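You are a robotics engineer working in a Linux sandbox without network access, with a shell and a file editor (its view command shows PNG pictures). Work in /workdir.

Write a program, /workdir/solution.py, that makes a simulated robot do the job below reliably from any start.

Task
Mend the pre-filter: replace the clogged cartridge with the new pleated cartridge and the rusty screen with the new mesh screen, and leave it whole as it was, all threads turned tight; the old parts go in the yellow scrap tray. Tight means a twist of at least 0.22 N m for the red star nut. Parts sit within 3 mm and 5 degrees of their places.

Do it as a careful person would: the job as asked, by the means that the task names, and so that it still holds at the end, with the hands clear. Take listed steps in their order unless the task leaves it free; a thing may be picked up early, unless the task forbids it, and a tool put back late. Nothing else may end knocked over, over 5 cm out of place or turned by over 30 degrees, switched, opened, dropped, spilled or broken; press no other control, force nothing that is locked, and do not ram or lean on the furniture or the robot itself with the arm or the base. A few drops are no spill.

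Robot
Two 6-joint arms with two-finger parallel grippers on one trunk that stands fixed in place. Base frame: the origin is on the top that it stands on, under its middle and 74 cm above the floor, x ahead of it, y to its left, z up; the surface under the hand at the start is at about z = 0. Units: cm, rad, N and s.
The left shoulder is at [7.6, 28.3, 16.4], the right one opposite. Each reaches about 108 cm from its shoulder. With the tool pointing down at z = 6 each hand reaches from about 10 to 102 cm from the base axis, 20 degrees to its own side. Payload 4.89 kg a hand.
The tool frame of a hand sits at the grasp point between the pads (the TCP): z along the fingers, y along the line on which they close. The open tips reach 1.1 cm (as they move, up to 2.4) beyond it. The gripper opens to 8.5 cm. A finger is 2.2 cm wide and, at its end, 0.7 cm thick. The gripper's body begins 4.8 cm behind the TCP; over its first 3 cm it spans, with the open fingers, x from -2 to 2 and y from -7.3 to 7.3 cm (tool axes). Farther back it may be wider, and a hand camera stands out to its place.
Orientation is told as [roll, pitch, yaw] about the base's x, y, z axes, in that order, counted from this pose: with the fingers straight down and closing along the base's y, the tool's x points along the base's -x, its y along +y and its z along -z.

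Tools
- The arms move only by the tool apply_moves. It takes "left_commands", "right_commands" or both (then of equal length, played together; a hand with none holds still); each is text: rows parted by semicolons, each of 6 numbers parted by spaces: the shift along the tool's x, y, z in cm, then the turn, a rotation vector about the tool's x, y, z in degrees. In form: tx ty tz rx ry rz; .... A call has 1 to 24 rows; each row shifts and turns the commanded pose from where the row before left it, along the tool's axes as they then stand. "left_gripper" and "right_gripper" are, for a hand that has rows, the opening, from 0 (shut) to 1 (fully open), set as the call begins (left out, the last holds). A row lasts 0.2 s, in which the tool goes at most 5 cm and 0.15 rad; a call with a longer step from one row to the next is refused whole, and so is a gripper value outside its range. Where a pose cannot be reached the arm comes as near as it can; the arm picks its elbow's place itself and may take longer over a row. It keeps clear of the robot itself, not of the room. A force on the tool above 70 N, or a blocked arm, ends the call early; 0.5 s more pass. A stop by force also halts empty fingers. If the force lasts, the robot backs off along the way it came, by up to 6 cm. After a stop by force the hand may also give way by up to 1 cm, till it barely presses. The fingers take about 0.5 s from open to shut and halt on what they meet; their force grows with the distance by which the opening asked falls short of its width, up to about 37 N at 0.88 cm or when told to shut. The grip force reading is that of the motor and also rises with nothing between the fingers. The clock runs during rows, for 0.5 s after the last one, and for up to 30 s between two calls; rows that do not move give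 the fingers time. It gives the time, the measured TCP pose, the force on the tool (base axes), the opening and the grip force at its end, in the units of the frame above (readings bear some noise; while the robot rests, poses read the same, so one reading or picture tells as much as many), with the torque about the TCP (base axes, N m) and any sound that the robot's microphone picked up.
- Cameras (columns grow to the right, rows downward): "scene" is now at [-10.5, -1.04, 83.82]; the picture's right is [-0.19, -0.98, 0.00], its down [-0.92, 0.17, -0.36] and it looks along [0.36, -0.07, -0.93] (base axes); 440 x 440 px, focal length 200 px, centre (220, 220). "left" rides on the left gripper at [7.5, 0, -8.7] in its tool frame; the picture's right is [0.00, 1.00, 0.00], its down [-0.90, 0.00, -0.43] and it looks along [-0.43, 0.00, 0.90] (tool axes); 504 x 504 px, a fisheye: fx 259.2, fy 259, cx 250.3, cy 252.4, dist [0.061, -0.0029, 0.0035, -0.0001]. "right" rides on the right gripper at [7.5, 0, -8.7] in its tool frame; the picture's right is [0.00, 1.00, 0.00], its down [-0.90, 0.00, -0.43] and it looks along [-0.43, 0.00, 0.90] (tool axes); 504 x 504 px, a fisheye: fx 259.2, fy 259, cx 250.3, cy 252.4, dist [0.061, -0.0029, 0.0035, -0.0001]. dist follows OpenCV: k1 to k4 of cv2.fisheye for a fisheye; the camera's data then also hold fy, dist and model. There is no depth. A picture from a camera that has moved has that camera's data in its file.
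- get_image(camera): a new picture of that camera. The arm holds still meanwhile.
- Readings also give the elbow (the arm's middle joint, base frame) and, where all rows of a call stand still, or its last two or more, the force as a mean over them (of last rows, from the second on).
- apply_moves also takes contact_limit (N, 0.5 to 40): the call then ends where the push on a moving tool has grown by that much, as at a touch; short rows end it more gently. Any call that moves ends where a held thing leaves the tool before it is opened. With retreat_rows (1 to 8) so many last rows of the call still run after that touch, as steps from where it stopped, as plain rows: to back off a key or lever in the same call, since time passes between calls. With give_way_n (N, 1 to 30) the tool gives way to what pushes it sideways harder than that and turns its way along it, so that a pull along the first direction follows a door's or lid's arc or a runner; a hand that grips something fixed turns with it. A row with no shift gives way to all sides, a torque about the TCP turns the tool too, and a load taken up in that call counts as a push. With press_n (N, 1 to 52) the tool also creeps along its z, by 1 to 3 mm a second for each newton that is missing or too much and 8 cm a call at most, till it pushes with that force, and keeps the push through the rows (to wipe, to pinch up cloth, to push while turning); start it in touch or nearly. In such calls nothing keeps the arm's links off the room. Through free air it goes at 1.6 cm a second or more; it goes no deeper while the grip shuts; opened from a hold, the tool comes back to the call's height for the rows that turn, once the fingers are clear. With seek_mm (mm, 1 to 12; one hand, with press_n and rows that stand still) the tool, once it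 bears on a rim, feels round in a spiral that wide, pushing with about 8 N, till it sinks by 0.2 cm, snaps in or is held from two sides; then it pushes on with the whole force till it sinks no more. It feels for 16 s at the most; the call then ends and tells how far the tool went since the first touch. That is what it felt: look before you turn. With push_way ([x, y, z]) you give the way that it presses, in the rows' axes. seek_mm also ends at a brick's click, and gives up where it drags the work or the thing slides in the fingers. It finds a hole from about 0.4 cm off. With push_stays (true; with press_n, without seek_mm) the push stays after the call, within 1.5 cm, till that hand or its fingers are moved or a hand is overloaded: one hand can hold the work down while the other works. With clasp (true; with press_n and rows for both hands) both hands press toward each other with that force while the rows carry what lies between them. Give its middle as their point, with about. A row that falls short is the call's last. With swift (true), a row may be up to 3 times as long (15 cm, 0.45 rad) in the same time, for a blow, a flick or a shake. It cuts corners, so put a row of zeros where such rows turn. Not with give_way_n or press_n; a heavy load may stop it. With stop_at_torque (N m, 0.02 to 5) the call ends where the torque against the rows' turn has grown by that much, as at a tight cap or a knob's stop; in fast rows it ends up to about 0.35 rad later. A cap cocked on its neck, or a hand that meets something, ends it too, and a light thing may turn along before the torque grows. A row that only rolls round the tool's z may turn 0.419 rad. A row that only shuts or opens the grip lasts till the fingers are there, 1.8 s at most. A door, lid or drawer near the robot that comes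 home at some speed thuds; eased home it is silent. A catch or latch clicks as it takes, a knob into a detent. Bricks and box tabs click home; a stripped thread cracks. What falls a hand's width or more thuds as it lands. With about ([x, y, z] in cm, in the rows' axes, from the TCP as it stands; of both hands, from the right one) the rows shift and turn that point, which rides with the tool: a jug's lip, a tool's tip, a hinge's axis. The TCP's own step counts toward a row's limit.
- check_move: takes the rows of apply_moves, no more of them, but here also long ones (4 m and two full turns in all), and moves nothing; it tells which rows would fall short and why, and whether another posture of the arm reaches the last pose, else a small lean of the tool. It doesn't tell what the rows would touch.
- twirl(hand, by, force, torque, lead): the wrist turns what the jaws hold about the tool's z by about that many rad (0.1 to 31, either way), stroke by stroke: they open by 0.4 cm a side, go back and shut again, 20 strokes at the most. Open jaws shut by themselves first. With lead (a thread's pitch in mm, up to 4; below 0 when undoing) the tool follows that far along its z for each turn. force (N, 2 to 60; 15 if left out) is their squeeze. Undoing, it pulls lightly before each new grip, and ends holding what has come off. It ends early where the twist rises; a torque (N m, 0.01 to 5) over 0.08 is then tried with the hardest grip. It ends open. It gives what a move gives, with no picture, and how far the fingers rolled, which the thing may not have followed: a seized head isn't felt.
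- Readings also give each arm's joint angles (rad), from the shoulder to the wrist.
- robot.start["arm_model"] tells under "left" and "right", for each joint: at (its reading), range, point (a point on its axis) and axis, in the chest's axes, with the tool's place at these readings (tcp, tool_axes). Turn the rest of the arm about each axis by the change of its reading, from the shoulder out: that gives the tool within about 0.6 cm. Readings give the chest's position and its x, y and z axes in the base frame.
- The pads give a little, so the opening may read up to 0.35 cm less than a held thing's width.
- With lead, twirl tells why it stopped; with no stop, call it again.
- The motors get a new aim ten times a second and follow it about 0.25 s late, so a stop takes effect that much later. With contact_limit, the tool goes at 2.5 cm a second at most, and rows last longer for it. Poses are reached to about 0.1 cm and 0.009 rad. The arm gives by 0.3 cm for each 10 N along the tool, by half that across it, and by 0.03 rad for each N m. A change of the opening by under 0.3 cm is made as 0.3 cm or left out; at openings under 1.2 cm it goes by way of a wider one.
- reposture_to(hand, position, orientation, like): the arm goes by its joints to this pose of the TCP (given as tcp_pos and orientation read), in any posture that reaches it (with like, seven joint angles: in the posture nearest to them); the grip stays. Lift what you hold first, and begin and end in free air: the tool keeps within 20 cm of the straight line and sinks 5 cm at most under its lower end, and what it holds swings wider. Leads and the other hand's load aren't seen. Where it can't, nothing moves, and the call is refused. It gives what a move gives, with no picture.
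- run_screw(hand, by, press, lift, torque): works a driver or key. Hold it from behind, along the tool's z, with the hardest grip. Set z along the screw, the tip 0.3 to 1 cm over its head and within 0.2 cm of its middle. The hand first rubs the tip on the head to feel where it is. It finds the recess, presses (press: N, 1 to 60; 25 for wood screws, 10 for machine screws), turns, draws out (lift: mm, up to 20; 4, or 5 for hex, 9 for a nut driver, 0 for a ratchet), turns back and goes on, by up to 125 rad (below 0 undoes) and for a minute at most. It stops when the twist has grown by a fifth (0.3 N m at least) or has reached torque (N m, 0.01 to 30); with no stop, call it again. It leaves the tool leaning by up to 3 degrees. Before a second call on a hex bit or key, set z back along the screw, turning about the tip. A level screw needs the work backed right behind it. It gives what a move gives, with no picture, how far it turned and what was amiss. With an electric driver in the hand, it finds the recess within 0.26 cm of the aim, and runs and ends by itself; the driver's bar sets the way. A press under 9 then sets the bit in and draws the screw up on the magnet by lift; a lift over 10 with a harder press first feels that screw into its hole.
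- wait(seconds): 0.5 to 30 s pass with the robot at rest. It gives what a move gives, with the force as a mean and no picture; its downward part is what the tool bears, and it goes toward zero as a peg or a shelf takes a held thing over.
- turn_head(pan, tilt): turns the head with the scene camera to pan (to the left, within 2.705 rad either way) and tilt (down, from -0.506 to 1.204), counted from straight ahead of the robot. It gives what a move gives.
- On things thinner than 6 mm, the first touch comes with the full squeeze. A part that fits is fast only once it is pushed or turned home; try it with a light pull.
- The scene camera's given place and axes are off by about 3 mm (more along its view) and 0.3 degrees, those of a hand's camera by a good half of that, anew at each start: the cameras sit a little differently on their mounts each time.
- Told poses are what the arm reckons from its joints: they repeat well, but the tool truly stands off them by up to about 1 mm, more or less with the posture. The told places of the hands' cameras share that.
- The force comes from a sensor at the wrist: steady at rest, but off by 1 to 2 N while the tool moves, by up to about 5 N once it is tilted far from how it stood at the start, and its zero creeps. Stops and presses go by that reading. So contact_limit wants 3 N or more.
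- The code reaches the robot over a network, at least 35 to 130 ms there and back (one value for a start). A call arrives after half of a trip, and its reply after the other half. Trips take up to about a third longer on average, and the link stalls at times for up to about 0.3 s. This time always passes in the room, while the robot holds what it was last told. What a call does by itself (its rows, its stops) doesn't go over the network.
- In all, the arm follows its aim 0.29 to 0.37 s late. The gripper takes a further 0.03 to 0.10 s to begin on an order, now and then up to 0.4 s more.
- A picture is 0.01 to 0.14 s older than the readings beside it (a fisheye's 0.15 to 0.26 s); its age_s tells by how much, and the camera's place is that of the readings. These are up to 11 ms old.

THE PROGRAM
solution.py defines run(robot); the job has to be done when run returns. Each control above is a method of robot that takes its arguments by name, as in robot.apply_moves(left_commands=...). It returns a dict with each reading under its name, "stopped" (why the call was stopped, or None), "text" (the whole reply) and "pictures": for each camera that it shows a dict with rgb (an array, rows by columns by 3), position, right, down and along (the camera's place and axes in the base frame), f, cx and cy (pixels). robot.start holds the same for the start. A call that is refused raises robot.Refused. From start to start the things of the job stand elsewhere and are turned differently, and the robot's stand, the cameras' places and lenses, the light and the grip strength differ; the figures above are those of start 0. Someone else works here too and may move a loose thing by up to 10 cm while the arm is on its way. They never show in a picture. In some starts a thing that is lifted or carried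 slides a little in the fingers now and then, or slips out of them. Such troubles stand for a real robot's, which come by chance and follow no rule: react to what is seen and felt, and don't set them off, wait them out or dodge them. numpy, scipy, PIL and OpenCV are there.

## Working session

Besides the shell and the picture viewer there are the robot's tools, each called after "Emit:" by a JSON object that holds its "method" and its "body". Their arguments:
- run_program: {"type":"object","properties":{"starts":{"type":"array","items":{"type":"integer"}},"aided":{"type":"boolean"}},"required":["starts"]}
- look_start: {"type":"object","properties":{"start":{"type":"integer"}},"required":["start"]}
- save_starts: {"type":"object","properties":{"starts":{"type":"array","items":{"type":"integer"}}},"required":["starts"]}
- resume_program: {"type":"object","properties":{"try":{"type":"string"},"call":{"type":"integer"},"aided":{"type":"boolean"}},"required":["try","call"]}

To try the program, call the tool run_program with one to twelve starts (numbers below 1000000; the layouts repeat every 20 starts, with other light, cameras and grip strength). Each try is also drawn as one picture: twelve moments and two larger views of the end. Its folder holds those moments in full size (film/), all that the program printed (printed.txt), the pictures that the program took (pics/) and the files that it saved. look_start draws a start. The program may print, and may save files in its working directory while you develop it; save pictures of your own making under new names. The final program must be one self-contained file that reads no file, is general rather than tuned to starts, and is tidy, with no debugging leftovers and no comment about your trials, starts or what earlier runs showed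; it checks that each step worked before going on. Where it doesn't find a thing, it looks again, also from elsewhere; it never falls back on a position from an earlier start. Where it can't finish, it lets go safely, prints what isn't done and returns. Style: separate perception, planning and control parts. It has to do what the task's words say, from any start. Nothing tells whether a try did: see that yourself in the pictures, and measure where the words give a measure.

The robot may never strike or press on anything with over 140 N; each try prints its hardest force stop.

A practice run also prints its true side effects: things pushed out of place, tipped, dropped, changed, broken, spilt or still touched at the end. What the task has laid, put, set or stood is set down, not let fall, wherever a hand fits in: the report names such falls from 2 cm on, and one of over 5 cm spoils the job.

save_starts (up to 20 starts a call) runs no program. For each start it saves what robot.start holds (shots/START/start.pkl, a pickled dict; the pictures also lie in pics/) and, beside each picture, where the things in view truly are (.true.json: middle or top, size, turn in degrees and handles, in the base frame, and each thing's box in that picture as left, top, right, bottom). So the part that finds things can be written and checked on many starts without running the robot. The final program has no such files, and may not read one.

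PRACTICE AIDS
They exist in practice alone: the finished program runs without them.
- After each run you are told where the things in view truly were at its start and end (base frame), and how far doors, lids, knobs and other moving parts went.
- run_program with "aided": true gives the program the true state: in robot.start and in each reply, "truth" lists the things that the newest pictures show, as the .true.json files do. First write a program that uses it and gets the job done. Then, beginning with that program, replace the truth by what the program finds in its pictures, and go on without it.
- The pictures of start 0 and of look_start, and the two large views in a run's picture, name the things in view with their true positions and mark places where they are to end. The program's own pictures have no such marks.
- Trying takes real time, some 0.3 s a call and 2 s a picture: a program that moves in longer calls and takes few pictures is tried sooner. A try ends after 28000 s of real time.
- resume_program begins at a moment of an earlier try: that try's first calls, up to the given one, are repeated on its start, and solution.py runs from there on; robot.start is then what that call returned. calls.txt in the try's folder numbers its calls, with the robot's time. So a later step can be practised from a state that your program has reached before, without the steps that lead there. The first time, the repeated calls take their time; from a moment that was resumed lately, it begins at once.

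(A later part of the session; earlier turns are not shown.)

```bash
cd /workdir; ls; wc -l src/*; cat src/a_model.py src/b_perception.py
```

```text
__pycache__
dev
pics
runs
shots
solution.py
src
src_v1
start0
v
  134 src/a_model.py
  284 src/b_perception.py
  312 src/c_planning.py
   95 src/d_control.py
  442 src/e_job.py
 1267 total
"""Mend the pre-filter: take it apart, scrap the old cartridge and screen, fit the new ones, close it.

The left arm does the work and the right one is folded away. The file has four parts: perception
(outline models fitted to the pictures), planning (arm geometry, clearance, free spots), control
(guarded moves of the hand) and the job itself. Lengths are in cm, angles in degrees unless named rad.
"""
from dataclasses import dataclass

import cv2
import numpy as np
from scipy.ndimage import map_coordinates
from scipy.optimize import least_squares
from scipy.spatial.transform import Rotation

UP = np.array([0.0, 0.0, 1.0])


class Trouble(Exception):
    """A step cannot be carried through."""


class NoWay(Trouble):
    """No clear route leads to the goal."""


class Slipped(Trouble):
    """The held part has left the fingers."""


@dataclass(frozen=True)
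class Part:
    """A round part that sits on the tie rod, and the way it is held."""
    name: str
    colour: str     # of its end faces
    side: str       # the colour of its wall
    plain: float    # how plainly (0 to 1) the edges inside its silhouette show
    radius: float
    height: float
    bore: float     # radius of its hole
    seat: float     # height of its top over the table when it is fitted
    lean: float     # of the hand that holds it; the rod must pass the palm
    bite: float     # how far under its top the pads take it
    along: float    # how far beyond the TCP they do so


NUT = Part('star nut', 'red', 'red', 1.0, 1.65, 1.8, 0.43, 18.1, 0, 0.95, 1.8)
COLLAR = Part('collar', 'black', 'black', 0.2, 1.21, 1.0, 0.49, 16.3, 0, 0.5, 2.1)
DOME = Part('dome', 'clear', 'clear', 0.3, 2.72, 10.7, 0.45, 15.3, 0, 2.2, 1.0)
OLD_SCREEN = Part('rusty screen', 'grey', 'rust', 1.0, 1.96, 4.5, 0.62, 14.6, 40, 1.5, 0.24)
NEW_SCREEN = Part('mesh screen', 'grey', 'pale', 1.0, 1.96, 4.5, 0.62, 14.6, 40, 1.5, 0.24)
OLD_CARTRIDGE = Part('clogged cartridge', 'blue', 'rust', 1.0, 2.18, 5.5, 0.46, 10.1, 40, 1.6, 0.24)
NEW_CARTRIDGE = Part('pleated cartridge', 'blue', 'pale', 1.0, 2.18, 5.5, 0.46, 10.1, 40, 1.6, 0.24)

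ROD_TOP, ROD_TIP_RADIUS, THREAD_PITCH = 17.7, 0.27, 0.125
PLATE_HALF, PLATE_TOP = (4.5, 6.5), 1.2
PORTS_HALF, PORTS_TOP = (1.6, 6.8), 4.4
BOWL_RADIUS, BOWL_TOP = 3.3, 5.4
BOARD_HALF, BOARD_TOP = (10.0, 27.0), 0.6
TRAY_HALF, TRAY_FLOOR, TRAY_RIM = (8.5, 6.5), 1.0, 3.6
LEAFLET_HALF, LEAFLET_HEIGHT = (7.65, 21.0), 26.5


@dataclass
class Place:
    """Where a part is: the middle of its top face and its axis, foot to top. It may hold many places, row by row."""
    top: np.ndarray
    axis: np.ndarray

    def __getitem__(self, rows):
        return Place(self.top[rows], self.axis[rows])

    def middle(self, part):
        return self.top - self.axis * part.height / 2

    def stands(self):
        return self.axis[..., 2] > 0.7


@dataclass
class Rect:
    """A rectangle on the table."""
    centre: np.ndarray
    yaw: float
    half: tuple

    def axes(self):
        c, s = np.cos(np.radians(self.yaw)), np.sin(np.radians(self.yaw))
        return np.array([[c, s], [-s, c]])

    def local(self, points):
        return (points[..., :2] - self.centre) @ self.axes().T

    def outside(self, points):
        """Distance from the rectangle's edge, below zero inside it."""
        return box_distance(np.abs(self.local(points)) - self.half)


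def box_distance(excess):
    return np.linalg.norm(np.maximum(excess, 0), axis=-1) + np.minimum(excess.max(axis=-1), 0)


def dot(first, second):
    return (first * second).sum(-1, keepdims=True)


def length(vectors):
    return np.linalg.norm(vectors, axis=-1, keepdims=True)


def unit(vectors):
    return vectors / (length(vectors) + 1e-12)


def at_height(point, z):
    return np.array([point[0], point[1], z], float)


def level_direction(degrees):
    return np.stack([np.cos(np.radians(degrees)), np.sin(np.radians(degrees)), np.zeros_like(degrees, float)], -1)


def bearing(direction):
    return np.degrees(np.arctan2(direction[1], direction[0]))


def grid(*ranges):
    return np.stack(np.meshgrid(*ranges, indexing='ij'), -1).reshape(-1, len(ranges))


def around(value, reach, step):
    count = int(np.ceil(reach / step))
    return value + step * np.arange(-count, count + 1)


# ------------------------------------------------------------------------------------------ perception

ANY_AXIS = np.vstack([UP, level_direction(np.arange(0, 180, 10))])
TABLE = Rect(np.array([33.0, 0.0]), 0.0, (39.0, 60.0))
SURE = 0.2      # least evidence for a part that counts as found


class View:
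    """A picture with its camera. `mount` corrects the camera's told place, in the camera's own axes."""

    def __init__(self, picture, mount=(0, 0, 0)):
        self.picture = picture
        self.log = np.log(picture['rgb'].astype(np.float32) + 15)
        self.axes = unit(np.array([picture[key] for key in ('right', 'down', 'along')], float))
        self.eye = np.array(picture['position'], float) + mount @ self.axes
        self.slopes = {}

    def project(self, points):
        picture = self.picture
        local = (points - self.eye) @ self.axes.T
        off_axis = np.hypot(local[..., 0], local[..., 1]) + 1e-9
        angle = np.arctan2(off_axis, local[..., 2])
        if picture.get('model') == 'fisheye':
            spread = angle * np.polyval([*picture['dist'][::-1], 1], angle ** 2)
        else:
            spread = np.tan(np.minimum(angle, 1.5))
        focal = np.array([picture['f'], picture.get('fy', picture['f'])])
        return local[..., :2] * (spread / off_axis)[..., None] * focal + [picture['cx'], picture['cy']]

    def pixel_size(self, point):
        return np.linalg.norm(point - self.eye) / self.picture['f']

    def sample(self, image, pixels):
        return map_coordinates(image, [pixels[..., 1], pixels[..., 0]], order=1, cval=0)

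    def mask(self, colour):
        """Where the picture has this colour, judged by channel ratios so that shade matters little."""
        red, green, blue = np.moveaxis(cv2.GaussianBlur(self.log, (0, 0), 0.8), -1, 0)
        neutral = (np.abs(blue - red - 0.1) < 0.3) & (np.abs(red - green) < 0.2)
        return {'red': (red - green > 0.35) & (blue - green > -0.3),
                'yellow': (green - blue > 0.4) & (red - green < 0.35),
                'blue': (blue - red > 0.3) & (blue - green > 0.12),
                'grey': neutral & (green < 5.0),
                'black': neutral & (green < 4.6),
                'pale': (np.abs(blue - red - 0.1) < 0.25) & (green > 4.2),
                'rust': (red - blue > 0.3) & (green < 4.8),
                'white': 4 * cv2.morphologyEx(blue - np.abs(red - blue), cv2.MORPH_CLOSE, np.ones((7, 7))),
                'clear': green > 3.8}[colour].astype(np.float32)

    def edge_strength(self, points, tangents, blur):
        """How clearly (0 to 1) the picture has an edge at each point that runs along its tangent."""
        if blur not in self.slopes:
            smooth = cv2.GaussianBlur(self.log, (0, 0), blur)
            shade = smooth.mean(-1, keepdims=True)
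            down, right = np.gradient(np.dstack([shade, 1.5 * (smooth - shade)]), axis=(0, 1))
            gain = 2 * np.pi * (blur ** 2 + 1)
            self.slopes[blur] = [gain * (a * b).sum(-1) for a, b in ((right, right), (right, down), (down, down))]
        pixels = self.project(points)
        u, v = np.moveaxis(unit(self.project(points + 0.01 * tangents) - pixels), -1, 0)
        xx, xy, yy = (self.sample(slope, pixels) for slope in self.slopes[blur])
        across = np.sqrt(np.maximum(xx * v * v - 2 * xy * u * v + yy * u * u, 0))
        along = np.sqrt(np.maximum(xx * u * u + 2 * xy * u * v + yy * v * v, 0))
        excess = np.maximum(across - 1.5 * along, 0)
        return excess / (excess + 0.15)


def ring(axes, count):
    """Unit vectors all round each of the axes."""
    first = unit(np.cross(axes, [0.01, 0.9, 0.4]))[..., None, :]
    angles = np.arange(count)[:, None] * 2 * np.pi / count
    return np.cos(angles) * first + np.sin(angles) * np.cross(axes[..., None, :], first)


def outline(part, places, view):
    """The edges that a part shows to the camera at each of many places: their points, tangents and weights."""
    top, axis, eye = places.top[:, None], places.axis[:, None], view.eye
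    over = dot(eye - top, axis)
    level = eye - top - over * axis
    outward = ring(places.axis, 36)
    tangent = np.cross(axis, outward)
    side_pixels = (dot(level, outward) - part.radius) * part.height * view.picture['f'] / (length(eye - top) + part.height / 2) ** 2
    facing = np.clip(side_pixels / 3 - 0.5, 0, 1)
    smooth = 1 - (part is NUT) * axis[..., 2:] ** 2     # a star has straight edges only when seen from the side
    edges = []
    for centre, ahead in ((top, over), (top - part.height * axis, -over - part.height)):
        share = 1 - part.height / np.maximum(-ahead, part.height)
        crossing = (1 - share) * level + share * part.bore * outward[:, ::2]
        through = np.clip(0.5 + 10 * (part.bore - length(crossing)), 0, 1) * (share > 0) * (part is not DOME)
        edges += [(centre + part.radius * outward, tangent,
                   smooth * np.where(ahead > 0, 1 - facing * (1 - part.plain), facing)),
                  (centre + part.bore * outward[:, ::2], tangent[:, ::2], np.where(ahead > 0, part.plain, through))]
    cosine = np.minimum(part.radius / (length(level) + 1e-9), 1)
    drops = np.linspace(0.1, 0.9, 8)[:, None] * part.height * axis
    shown = np.minimum(part.height * length(np.cross(unit(eye - top), axis)) / part.radius, 2.5) * 0.7
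    for side in (-1, 1):
        flank = cosine * unit(level) + side * np.sqrt(1 - cosine ** 2) * np.cross(axis, unit(level))
        edges.append((top + part.radius * flank - drops, axis, smooth * np.clip(6 - 7 * cosine, 0, 1) * shown))
    return [np.concatenate(column, axis=1) for column in zip(*(np.broadcast_arrays(*edge) for edge in edges))]


def match(view, part, places, blur):
    """The evidence for each of the places: edges along the part's outline count for it, missing ones against."""
    scores = []
    for first in range(0, len(places.top), 2000):
        points, tangents, weights = outline(part, places[first:first + 2000], view)
        scores.append(((view.edge_strength(points, tangents, blur) - 0.3) * weights[..., 0]).sum(1))
    return np.concatenate(scores) / (18 * part.plain + np.where((part is NUT) & places.stands(), 0, 36))


def colour_share(view, part, places):
    """The share of the top face, or of a lying part's wall, that has the part's colour, for each of the places."""
    face = places.top[:, None] + (0.4 * part.bore + 0.55 * part.radius) * ring(places.axis, 10)
    across = part.radius * unit(np.cross(places.axis, view.eye - places.top))
    drops, offsets = grid([0.25, 0.5, 0.75], [-0.6, 0, 0.6]).T[..., None]
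    wall = places.top[:, None] - drops * part.height * places.axis[:, None] + offsets * across[:, None]
    return np.where(places.stands(), *(view.sample(view.mask(colour), view.project(points)).mean(1)
                                       for colour, points in ((part.colour, face), (part.side, wall))))


def climb(view, part, placed, steps, doubts):
    """Fit the few values that `placed` turns into places; each is zero at first and free by about its doubt."""
    values = np.zeros(len(steps))
    offsets = grid(*len(steps) * [[0, -1, 1]]) * steps
    for blur, scale in ((2.5, 2.0), (1.5, 1.0), (1.0, 0.5), (1.0, 0.2)):
        for _ in range(8):
            trials = values + scale * offsets
            scores = match(view, part, placed(trials), blur)
            best = np.argmax(scores - 0.005 * np.sum((trials / doubts) ** 2, axis=1))
            values = trials[best]
            if best == 0:
                break
    return placed(values[None])[0], scores[best]


def refine(view, part, place, height_doubt=0.15):
    """Fit a resting part's place to the picture: (place, score)."""
    sight = unit(view.eye - place.top)
    pixel = view.pixel_size(place.top)

    def placed(values):
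        middles = place.middle(part) + values[:, :2] @ np.eye(3)[:2] + values[:, 2:3] * sight / max(sight[2], 0.5)
        turns = values[:, 3:] if count == 4 else np.zeros((len(values), 1))
        axes = Rotation.from_euler('z', turns, degrees=True).apply(place.axis)
        return Place(middles + axes * part.height / 2, axes)

    count = 3 if place.stands() else 4
    return climb(view, part, placed, [pixel, pixel, 0.12, 2.0][:count], [np.inf, np.inf, height_doubt, np.inf][:count])


def find_among(view, part, places, count=3):
    """Fit the part to the picture from the likeliest few of many places: [(place, score)], the best first."""
    share = colour_share(view, part, places)
    places, share = places[share > 0.55], share[share > 0.55]
    if not len(share):
        return []
    scores = share * (match(view, part, places, 2.5) + 1)
    fits = []
    while len(fits) < count and scores.max() > 0:
        guess = places[scores.argmax()]
        fits.append(refine(view, part, guess))
        alike = (length(places.middle(part) - guess.middle(part)) < part.radius) & (np.abs(dot(places.axis, guess.axis)) > 0.8)
        scores[alike[:, 0]] = 0
    return sorted((fit for fit in fits if fit[1] > SURE), key=lambda fit: -fit[1])


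def spots_near(view, near, reach):
    """Points on the table round a point, as close together as the picture can tell them apart."""
    step = max(2 * view.pixel_size(near), reach / 70)
    spots = grid(around(near[0], reach, step), around(near[1], reach, step))
    return spots[np.linalg.norm(spots - near[:2], axis=1) < reach + step]


def find_part(view, part, world, near, reach, axes):
    """The part resting within `reach` of a point with one of the axes, or None."""
    fits = find_among(view, part, world.resting_places(part, spots_near(view, near, reach), axes))
    return fits[0][0] if fits else None


def find_strays(view, part, world):
    """Places, the likeliest first, where something like the part stands or lies in the picture above the fingers."""
    rgb = view.picture['rgb']
    usual = np.log(cv2.medianBlur(rgb, 61).astype(np.float32) + 15)
    odd = cv2.blur((np.abs(view.log - usual).sum(-1) > 0.3).astype(np.float32), (7, 7))
    spots = spots_near(view, at_height(view.eye, 0), 36)
    pixels = view.project(np.column_stack([spots, np.full(len(spots), part.radius)]))
    spots = spots[(view.sample(odd, pixels) > 0.4) & (pixels[:, 1] < 275) & (TABLE.outside(spots) < 0)]
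    return [place for place, _ in find_among(view, part, world.resting_places(part, spots, ANY_AXIS), 6)[:3]]


def find_nut_on_rod(view, near, reach):
    spots = spots_near(view, at_height(near, NUT.seat), reach)
    tops = np.column_stack([spots, np.full(len(spots), NUT.seat)])
    fits = find_among(view, NUT, Place(tops, np.broadcast_to(UP, tops.shape)))
    return fits[0][0] if fits else None


def find_held(view, part, expected):
    """The part in the fingers, which may have slid down since it was last seen, or None."""
    ahead = unit(np.cross(view.axes[0], UP))

    def placed(values):
        return Place(expected.top - values[:, :1] * UP + values[:, 1:] * ahead, np.tile(expected.axis, (len(values), 1)))

    doubts = np.array([0.7, 0.4 if part.lean else 0.005])
    guesses = grid(np.arange(-0.3, 2.5, 0.1), around(0, 0.8, 0.1) if part.lean else [0])
    guess = guesses[np.argmax(match(view, part, placed(guesses), 1.5) - 0.005 * np.sum((guesses / doubts) ** 2, axis=1))]
    place, score = climb(view, part, lambda values: placed(guess + values), [0.05, 0.03], doubts)
    return place if score > SURE / 2 else None


def find_rod_tip(view, near, reach):
    """The rod's flat tip, a bright disc in a darker ring, or None."""
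    outward = ring(UP, 16)
    shade = cv2.GaussianBlur(view.log.mean(-1), (0, 0), 0.7)
    tip, contrast = at_height(near, ROD_TOP), 0
    for span, step in ((reach, 0.08), (0.2, 0.02)):
        tips = grid(around(tip[0], span, step), around(tip[1], span, step), [ROD_TOP])
        inner, outer = (view.sample(shade, view.project(tips[:, None] + factor * ROD_TIP_RADIUS * outward))
                        for factor in (0.7, 1.4))
        scores = np.sort(inner - outer, axis=1)[:, :12].mean(1)
        contrast = scores.max()
        tip = tips[scores >= contrast - 0.1 * abs(contrast)].mean(0) if step < 0.05 else tips[scores.argmax()]
    return tip[:2] if contrast > 0.15 else None


def calibrate(sightings):
    """The rod's axis and the hand camera's offset, from the nut's top as it was found in several views."""
    def misses(values):
        top, mount = at_height(values, NUT.seat), values[2:]
        aside = [np.cross(top - view.eye - mount @ view.axes, unit(seen - view.eye)) for view, seen in sightings]
        return np.concatenate([np.ravel(aside) / 0.02, mount / 0.17])

    values = least_squares(misses, np.r_[sightings[0][1][:2], 0, 0, 0]).x
    return values[:2], values[2:]


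def find_rectangle(views, colours, half, face, middles, yaws):
    """Find a rectangular face of one colour: (Rect, score from 0 to 1).

    `face` holds its middle and its two half sides, in the axes of the Rect that it stands on.
    """
    middle, first, second = np.array(face, float)
    steps = np.linspace(-0.9, 0.9, 7)[:, None]
    masks = [sum(view.mask(colour) for colour in colours) for view in views]

    def border(margin):
        return middle + np.vstack([sign * (out + margin * unit(out)) + steps * along
                                   for out, along in ((first, second), (second, first)) for sign in (-1, 1)])

    def shown(poses, points):
        cos, sin = np.cos(np.radians(poses[:, 2:])), np.sin(np.radians(poses[:, 2:]))
        x, y, z = points.T
        placed = np.stack([poses[:, :1] + cos * x - sin * y, poses[:, 1:2] + sin * x + cos * y, z + 0 * cos], -1)
        return np.array([view.sample(mask, view.project(placed)) for view, mask in zip(views, masks)])

    poses = np.array([(*xy, yaw) for xy in middles for yaw in yaws])
    for margin, step, turn in ((1.5, 0.5, 2.0), (0.7, 0.15, 0.6), (0.5, 0.1, 0.3)):
        scores = np.clip(shown(poses, border(-margin)) - shown(poses, border(margin)), -1, 1).mean((0, 2))
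        x, y, yaw = poses[scores > scores.max() - 0.005].mean(0) if margin < 1 else poses[scores.argmax()]
        poses = grid(around(x, 4 * step, step), around(y, 4 * step, step), around(yaw, 4 * turn, turn))
    return Rect(np.array([x, y]), yaw, half), scores.max()


def level_face(half, z):
    return (0, 0, z), (half[0], 0, 0), (0, half[1], 0)


WORK_AREA = grid(np.arange(5, 62, 1.5), np.arange(-40, 41, 1.5))


def find_board(views):
    return find_rectangle(views, ('blue', 'yellow'), BOARD_HALF, level_face(BOARD_HALF, BOARD_TOP), WORK_AREA, range(-90, 90, 6))


def find_tray(views, middles=WORK_AREA):
    return find_rectangle(views, ('yellow',), TRAY_HALF, level_face(TRAY_HALF, TRAY_RIM), middles, range(-90, 90, 10))


def find_leaflet(views):
    depth, width = LEAFLET_HALF
    face = ((0, 0, LEAFLET_HEIGHT / 2), (depth, 0, LEAFLET_HEIGHT / 2), (0, width, 0))
    return find_rectangle(views, ('white',), LEAFLET_HALF, face, WORK_AREA, range(-60, 61, 5))
```

```bash
cd /workdir; cat src/c_planning.py src/d_control.py
```

```text
# -------------------------------------------------------------------------------------------- planning

DOWN = np.diag([-1.0, 1.0, -1.0])       # the tool's axes with the fingers straight down
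CRUISE = 25.0                           # height of the TCP between places
FULL_OPENING = 8.5


def turn_about_z(degrees):
    return Rotation.from_euler('z', degrees, degrees=True)


@dataclass
class Pose:
    """A pose of the TCP. The heading is not wrapped, so it also tells how far the wrist is wound."""
    position: np.ndarray
    heading: float
    swing: np.ndarray       # rotation vector (rad) away from straight down, in the heading's axes

    @classmethod
    def of(cls, position, rotation, near_heading):
        across = (turn_about_z(-near_heading) * rotation).apply([0, 1, 0])
        heading = near_heading + np.degrees(np.arctan2(-across[0], across[1]))
        return cls(np.array(position, float), heading, (turn_about_z(-heading) * rotation).as_rotvec())

    @classmethod
    def leaning(cls, position, heading, lean=0.0):
        return cls(np.array(position, float), heading, np.radians([0.0, lean, 0.0]))

    def rotation(self):
        return turn_about_z(self.heading) * Rotation.from_rotvec(self.swing)

    def axes(self):
        return self.rotation().as_matrix() @ DOWN

    def shifted(self, shift):
        return Pose(self.position + shift, self.heading, self.swing)

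    def raised_to(self, z):
        return self.shifted(UP * max(z - self.position[2], 0))

    def toward(self, other, share):
        return Pose(*(a + share * (b - a) for a, b in zip(vars(self).values(), vars(other).values())))

    def to_tool(self, place):
        return Place((place.top - self.position) @ self.axes(), place.axis @ self.axes())

    def to_base(self, place):
        return Place(self.position + self.axes() @ place.top, self.axes() @ place.axis)


def hold_for(part, lean):
    """The part's place in the tool's axes when a hand that leans so far holds it upright."""
    axis = Pose.leaning([0, 0, 0], 0, lean).axes()[2]
    return Place(part.along * UP + part.bite * axis, axis)


def lean_of(hold):
    return np.degrees(np.arctan2(hold.axis[0], -hold.axis[2]))


def opening_for(part):
    return 2 * part.radius + (2.6 if part.lean else 2.2)


def tip_length(opening):
    """How far the fingertips reach beyond the TCP."""
    return np.sqrt(5.71 ** 2 - (opening / 2 - 0.49) ** 2) - 3.25


def lowest_tip(pose, opening):
    """The lowest point of the fingertips' ends, midway between the fingers."""
    x, _, z = pose.axes().T
    return pose.position + tip_length(opening) * z - 1.1 * x * np.clip(20 * x[2], -1, 1)


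def pose_for(hold, place, heading):
    """The pose at this heading that puts a part, held like that, at this place."""
    plain = Pose.leaning([0, 0, 0], heading, lean_of(hold))
    axis = plain.to_base(hold).axis
    righting = Rotation.from_rotvec(unit(np.cross(axis, place.axis)) * np.arccos(np.clip(axis @ place.axis, -1, 1)))
    pose = Pose.of([0, 0, 0], righting * plain.rotation(), heading)
    return pose.shifted(place.top - pose.to_base(hold).top)


def interpolate(start, waypoints, step, turn_step=0.13):
    """Poses from the start through the waypoints, at most `step` cm and `turn_step` rad apart."""
    poses = []
    for goal in waypoints:
        angle = np.hypot(np.radians(goal.heading - start.heading), np.linalg.norm(goal.swing - start.swing))
        count = max(1, int(np.ceil(max(np.linalg.norm(goal.position - start.position) / step, angle / turn_step))))
        poses += [start.toward(goal, (i + 1) / count) for i in range(count)]
        start = goal
    return poses


def hand_spheres(opening):
    """Spheres (x, y, z, radius) in the tool's axes that cover the fingers, the gripper and its camera."""
    tip = tip_length(opening)
    finger = [(x, opening / 2 + 0.45, tip - back, 0.65) for x in (-0.55, 0.55) for back in (0.55, 1.5, 2.5, 3.5)]
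    finger += [(0, opening / 2 + 1.4, tip - 4.0, 1.4), (0, opening / 2 + 1.9, tip - 5.5, 1.5),
               (0, 2.5, -6.2, 1.9), (0, 5.0, -6.8, 1.9), (0, 5.0, -8.8, 1.9)]
    body = [(0, 0, -10, 3.9), (0, 0, -13, 3.9), (4.5, 0, -12, 2.5), (7.5, 0, -10.5, 2.6)]
    return np.vstack([finger, np.array(finger) * [1, -1, 1, 1], body])


def part_spheres(part, place):
    drops = np.linspace(0, part.height, 4)[:, None]
    return np.column_stack([place.top - drops * place.axis, np.full(4, part.radius)])


class Arm:
    """The left arm's links for a pose of its tool, with the elbow up."""
    SHOULDER_OFFSET, ELBOW_OFFSET, WRIST_OFFSET, WRIST_LENGTH, TOOL_LENGTH = 13.8, 13.1, 12.7, 10.0, 24.2
    UPPER_ARM, FOREARM = 42.5, 39.2

    def __init__(self, start):
        self.base = np.array(start['arm_model']['left']['point'][0]) + start['chest position']

    def spheres(self, pose):
        """Spheres (x, y, z, radius) along the links, or None where the pose is out of reach."""
        pointing = pose.axes()[:, 2]
        wrist = pose.position - self.TOOL_LENGTH * pointing
        x, y, _ = wrist - self.base
        sine = (self.SHOULDER_OFFSET - self.ELBOW_OFFSET + self.WRIST_OFFSET) / np.hypot(x, y)
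        if sine > 0.95:
            return None
        azimuth = np.arctan2(y, x) + np.arcsin(sine)
        hinge = np.array([-np.sin(azimuth), np.cos(azimuth), 0])
        middle = wrist - self.WRIST_LENGTH * unit(np.cross(pointing, hinge))
        forearm_end = middle + self.WRIST_OFFSET * hinge
        shoulder = self.base - (self.SHOULDER_OFFSET - self.ELBOW_OFFSET) * hinge
        span = np.linalg.norm(forearm_end - shoulder)
        way = (forearm_end - shoulder) / span
        along = (span ** 2 + self.UPPER_ARM ** 2 - self.FOREARM ** 2) / (2 * span)
        if along > self.UPPER_ARM:
            return None
        elbow = shoulder + along * way + np.sqrt(self.UPPER_ARM ** 2 - along ** 2) * np.cross(way, hinge)
        beside = -self.ELBOW_OFFSET * hinge
        links = [(shoulder + beside, elbow + beside, 6.5), (elbow, forearm_end, 5.0),
                 (forearm_end + 2 * hinge, middle, 5.0), (middle + 0.2 * (middle - wrist), wrist, 5.0),
                 (wrist - 2 * pointing, wrist + 10 * pointing, 5.0)]
        return np.vstack([np.linspace([*a, radius], [*b, radius], 2 + int(np.linalg.norm(a - b) / 3))
                          for a, b, radius in links])


def cylinder_distance(points, place, radius, height):
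    offset = points - place.top
    axial = offset @ place.axis
    radial = np.linalg.norm(offset - axial[..., None] * place.axis, axis=-1)
    return box_distance(np.stack([radial - radius, np.abs(axial + height / 2) - height / 2], -1))


def block_distance(points, rect, top):
    return box_distance(np.stack([rect.outside(points), points[..., 2] - top], -1))


@dataclass
class World:
    """What is known of the things on the table."""
    board: Rect
    tray: Rect
    leaflet: Rect
    rod: np.ndarray     # where its axis meets the table
    fitted: dict        # the heights of the tops of the parts on the rod
    loose: dict         # the places of the parts that rest elsewhere

    def under_rod(self, half):
        return Rect(self.rod, self.board.yaw, half)

    def floor(self, spots):
        """The height of what a thing would rest on at each spot."""
        levels = ((self.tray, TRAY_FLOOR), (self.under_rod(PLATE_HALF), PLATE_TOP), (self.board, BOARD_TOP))
        return np.select([rect.outside(spots) < 0 for rect, _ in levels], [top for _, top in levels])

    def on_level_ground(self, part, place):
        """Whether a standing part is clear of the edges that could tip it."""
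        return not any(-0.3 < rect.outside(place.top) < part.radius + 1.0 for rect in (self.board, self.under_rod(PLATE_HALF)))

    def resting_places(self, part, spots, axes):
        """The places of a part that rests on each of the spots with each of the axes, where nothing else is."""
        spots = np.column_stack([spots, self.floor(spots)])
        spots = spots[(self.distance(spots + UP, (part,)) > 0.4) & (self.leaflet.outside(spots) > 0)]
        spots, axes = np.repeat(spots, len(axes), axis=0), np.tile(axes, (len(spots), 1))
        rise = np.abs(axes[:, 2:]) * part.height / 2 + length(axes[:, :2]) * part.radius
        return Place(spots + rise * UP + axes * part.height / 2, axes)

    def distance(self, points, skip=()):
        """How far the points are from the nearest thing, leaving out the skipped parts or the 'filter'."""
        z = points[..., 2]
        depth, width = self.leaflet.half
        across, along = np.moveaxis(self.leaflet.local(points), -1, 0)
        slope = unit(np.array([-LEAFLET_HEIGHT, 2 * depth]))
        distances = [box_distance(np.stack([(across + depth) * slope[0] + z * slope[1], np.abs(along) - width,
                                            z - LEAFLET_HEIGHT], -1)),
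                     box_distance(np.stack([np.abs(self.tray.outside(points) + 0.2) - 0.3, z - TRAY_RIM], -1))]
        if 'filter' not in skip:
            distances += [cylinder_distance(points, Place(at_height(self.rod, top), UP), radius, top)
                          for radius, top in ((BOWL_RADIUS, BOWL_TOP), (DOME.radius, NUT.seat))]
            distances.append(block_distance(points, self.under_rod(PORTS_HALF), PORTS_TOP))
        distances += [cylinder_distance(points, place, part.radius, part.height)
                      for part, place in self.loose.items() if part not in skip]
        return np.min(distances, axis=0)

    def on_rod(self, height):
        return Place(at_height(self.rod, height), UP)


class Planner:
    """Chooses grips, routes and free spots that keep the arm, the hand and its load clear of the things."""

    def __init__(self, arm, world):
        self.arm, self.world = arm, world

    def clearance(self, poses, opening, load=(), skip=()):
        """The least gap along the poses. `load` holds the spheres of a held part, in the tool's axes."""
        tool = np.vstack([hand_spheres(opening), *load])
        body = tool[:, 2] < -4
        gaps = []
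        for pose in poses:
            links = self.arm.spheres(pose)
            if links is None:
                return -np.inf
            points = pose.position + tool[:, :3] @ pose.axes().T
            gaps += [self.world.distance(points, skip) - tool[:, 3],
                     (points[:, 2] - self.world.floor(points) - tool[:, 3])[body],
                     np.minimum(self.world.distance(links[:, :3]), links[:, 2]) - links[:, 3] - 1.0]
        return np.concatenate(gaps).min()

    def pose_at(self, part, hold, place, heading):
        """The pose that has the part at this place, raised as far as the fingertips need."""
        pose = pose_for(hold, place, heading)
        lowest = lowest_tip(pose, 2 * part.radius)
        return pose.shifted(UP * max(self.world.floor(lowest) + 0.15 - lowest[2], 0))

    def approaches(self, part, hold, place, preferred=-20):
        """Poses that have the part at the place and can be come down to, the best first."""
        skip = (part, 'filter') if np.linalg.norm(place.top[:2] - self.world.rod) < 1 else (part,)
        headings = range(-200, 121, 10) if place.stands() else bearing(place.axis) + np.arange(-360, 181, 180)
        ranked = []
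        for heading in headings:
            pose = self.pose_at(part, hold, place, heading)
            gap = self.clearance(interpolate(pose, [pose, pose.raised_to(CRUISE)], 2.5), opening_for(part), skip=skip)
            if gap > 0.1 and np.linalg.norm(pose.swing) < np.radians(65) and -260 < heading < 170:
                ranked.append((abs(heading - preferred) / 60 - min(gap, 2.5), heading, pose))
        return [pose for *_, pose in sorted(ranked)]

    def grips(self, part, place, rights_it=False):
        """Ways to take a resting part, the best first: (hold, place, pose).

        A lying part is best taken with a lean that lets the hand stand it up by a quarter turn.
        """
        if place.stands():
            leans, places = dict.fromkeys((part.lean, 0, 15, -15, 30)), [place]
        else:
            leans = (-35, 55, -45, 45) + (() if rights_it else (90, -90, 70, -70))
            places = [place, Place(place.top - part.height * place.axis, -place.axis)]
        for lean in leans:
            hold = hold_for(part, lean)
            for either in places[:1 if part is DOME and abs(lean) < 60 else 2]:
                yield from ((hold, either, pose) for pose in self.approaches(part, hold, either))

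    def routes(self, start, goal, opening, load):
        """Clear ways up, across and down to the goal, the shortest first."""
        hang = max((np.linalg.norm(sphere[:3]) for spheres in load for sphere in spheres), default=0)
        for extra in (0, 7, 14):
            height = max(CRUISE, NUT.seat + 2 + hang) + extra
            up, over = start.raised_to(height), goal.raised_to(height)
            middle = up.toward(over, 0.5)
            outer = at_height([self.world.rod[0] + 11, 0.5 * middle.position[1]], middle.position[2])
            for across in ([over], [Pose(outer, middle.heading, 0.5 * middle.swing), over]):
                if self.clearance(interpolate(up, across, 3.0), opening, load) > 0.1:
                    yield [up, *across, goal]

    def level_places(self, part, wish, axes=(UP,)):
        """Free, level places on the board or the table, the nearest to the wish first."""
        world = self.world
        spots = grid(np.arange(12, 50, 1.0), np.arange(-35, 36, 1.0))
        points = np.column_stack([spots, np.full(len(spots), 2.0)])
        size = part.radius if axes[0][2] else max(part.radius, 0.3 * part.height)
        room = np.minimum(world.distance(points, (part,)), world.tray.outside(spots)) - size
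        level = np.minimum(np.abs(world.board.outside(spots)), world.under_rod(PLATE_HALF).outside(spots)) > size + 1.4
        costs = np.linalg.norm((spots - wish) * (2, 1), axis=1) - 2 * np.minimum(room, 5)
        return self.spread(part, spots, np.where(level & (room > 2.5), costs, np.inf), axes)

    def parking_places(self, part):
        """Places on the bare table in front of the filter, away from the new parts."""
        return self.level_places(part, self.world.rod + (13.5, -3 if part is DOME else -12))

    def regrip_places(self, part, hold):
        """Places to put a badly held part: upright if the hand can stand it up, else lying where it can do so next."""
        if abs(lean_of(hold)) < 60:
            return self.level_places(part, self.world.rod + (4, 14)) if part.lean else self.parking_places(part)
        lying = self.level_places(part, self.world.rod + (14, 0), level_direction(np.array([-90, 90, -45, 45])))
        return (place for place in lying if any(self.grips(part, place, rights_it=True)))

    def tray_places(self, part):
        """Free places in the tray; the first part goes to the end near the robot, to leave room for the second."""
        tray = self.world.tray
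        spots = tray.centre + grid(np.arange(-4, 4.5, 1.0), np.arange(-2, 2.5, 1.0)) @ tray.axes()
        room = self.world.distance(np.column_stack([spots, np.full(len(spots), 3.0)]), (part,)) - part.radius
        return self.spread(part, spots, np.where(room > 0.5, 0.1 * spots[:, 0] - np.minimum(room, 2.9), np.inf), (UP,))

    def spread(self, part, spots, costs, axes):
        for _ in range(10):
            if not np.isfinite(costs.min()):
                return
            spot = spots[costs.argmin()]
            places = self.world.resting_places(part, spot[None], axes)
            yield from (places[i] for i in range(len(places.top)))
            costs = np.where(np.linalg.norm(spots - spot, axis=1) < 2.5, np.inf, costs)


# --------------------------------------------------------------------------------------------- control

class Hand:
    """One arm: turns poses into rows, and keeps its readings and the pose that it is told to hold."""
    ROWS_PER_CALL = 24

    def __init__(self, robot, side):
        self.robot, self.side = robot, side
        model = robot.start['arm_model'][side]
        self.winding = np.zeros(7)
        self.winding[[0, 6]] = np.sign([model['axis'][0][2], -np.dot(model['axis'][6], model['tool_axes'][2])])
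        self.held_width = None
        self.read(robot.start)
        self.aim = self.pose

    def read(self, reply):
        def reading(name):
            return np.array(reply[f'{self.side}_{name}'], float)

        self.joints, self.width = reading('joint angles'), float(reading('width'))
        self.force, self.torque = reading('contact_force'), reading('torque')
        self.pose = Pose.of(reading('tcp_pos'), Rotation.from_euler('xyz', reading('orientation')),
                            np.degrees(self.winding @ self.joints))

    def rows(self, poses):
        rows = []
        for before, after in zip([self.aim, *poses], poses):
            axes = before.axes()
            turn = Rotation.from_matrix(axes.T @ after.axes()).as_rotvec(degrees=True)
            rows.append(' '.join(f'{value:.4f}' for value in (*(after.position - before.position) @ axes, *turn)))
        return {f'{self.side}_commands': ';'.join(rows)}

    def can_follow(self, waypoints):
        poses = interpolate(self.aim, waypoints, 8.0, 0.4)
        picks = np.unique(np.linspace(0, len(poses) - 1, self.ROWS_PER_CALL).round().astype(int))
        return 'fall short' not in self.robot.check_move(**self.rows([poses[i] for i in picks]))['text']

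    def play(self, poses, opening=None, **options):
        """Run the poses as rows. Returns whether all of them ran; raises if the held part is lost."""
        if opening is not None:
            options[f'{self.side}_gripper'] = min(opening / FULL_OPENING, 1.0)
        for first in range(0, len(poses), self.ROWS_PER_CALL):
            batch = poses[first:first + self.ROWS_PER_CALL]
            reply = self.robot.apply_moves(**self.rows(batch), **options)
            self.read(reply)
            astray = np.linalg.norm(self.pose.position - batch[-1].position) > 0.7
            self.aim = self.pose if reply['stopped'] or astray or 'press_n' in options else batch[-1]
            if self.held_width and (self.width < self.held_width - 0.6 or 'left the tool' in (reply['stopped'] or '')):
                self.held_width = None
                raise Slipped('it slipped out of the fingers')
            if reply['stopped'] or astray:
                return False
        return True

    def move(self, *waypoints, step=4.5, opening=None):
        """Go through free air and come to rest, so that a picture may follow."""
        if not self.play(interpolate(self.aim, waypoints, step) + 2 * [waypoints[-1]], opening):
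            raise Trouble('the arm did not get where it was sent')

    def trim(self, goal, tolerance=0.035):
        """Go to a near pose and take out what the joints' friction leaves of the way."""
        self.move(goal, step=2.5)
        for _ in range(3):
            if np.linalg.norm((self.pose.position - goal.position)[:2]) < tolerance:
                return
            self.aim = self.pose
            self.move(goal)

    def feel(self, goal, limit=4.0, step=0.3):
        """Creep toward a pose. Returns whether something was touched on the way."""
        return not self.play(interpolate(self.aim, [goal], step), contact_limit=limit)

    def press(self, force, seek_mm):
        """Press straight down and feel round for the hole."""
        self.play(2 * [self.aim], press_n=force, seek_mm=seek_mm, push_way=list(-UP @ self.aim.axes()))

    def rest(self, seconds=0.5):
        self.read(self.robot.wait(seconds=seconds))

    def shut_on(self, part):
        """Shut the fingers. Returns whether they hold something as wide as the part."""
        self.play([self.aim], 0.0)
        if -0.3 < self.width - 2 * part.radius < 0.5:
            self.held_width = self.width
        return bool(self.held_width)

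    def open(self, opening):
        self.held_width = None
        self.play([self.aim], opening)

    def middle_heading(self):
        """The heading at which the wrist is in the middle of its range, with the fingers down."""
        return np.degrees(self.winding[0] * self.joints[0])
```

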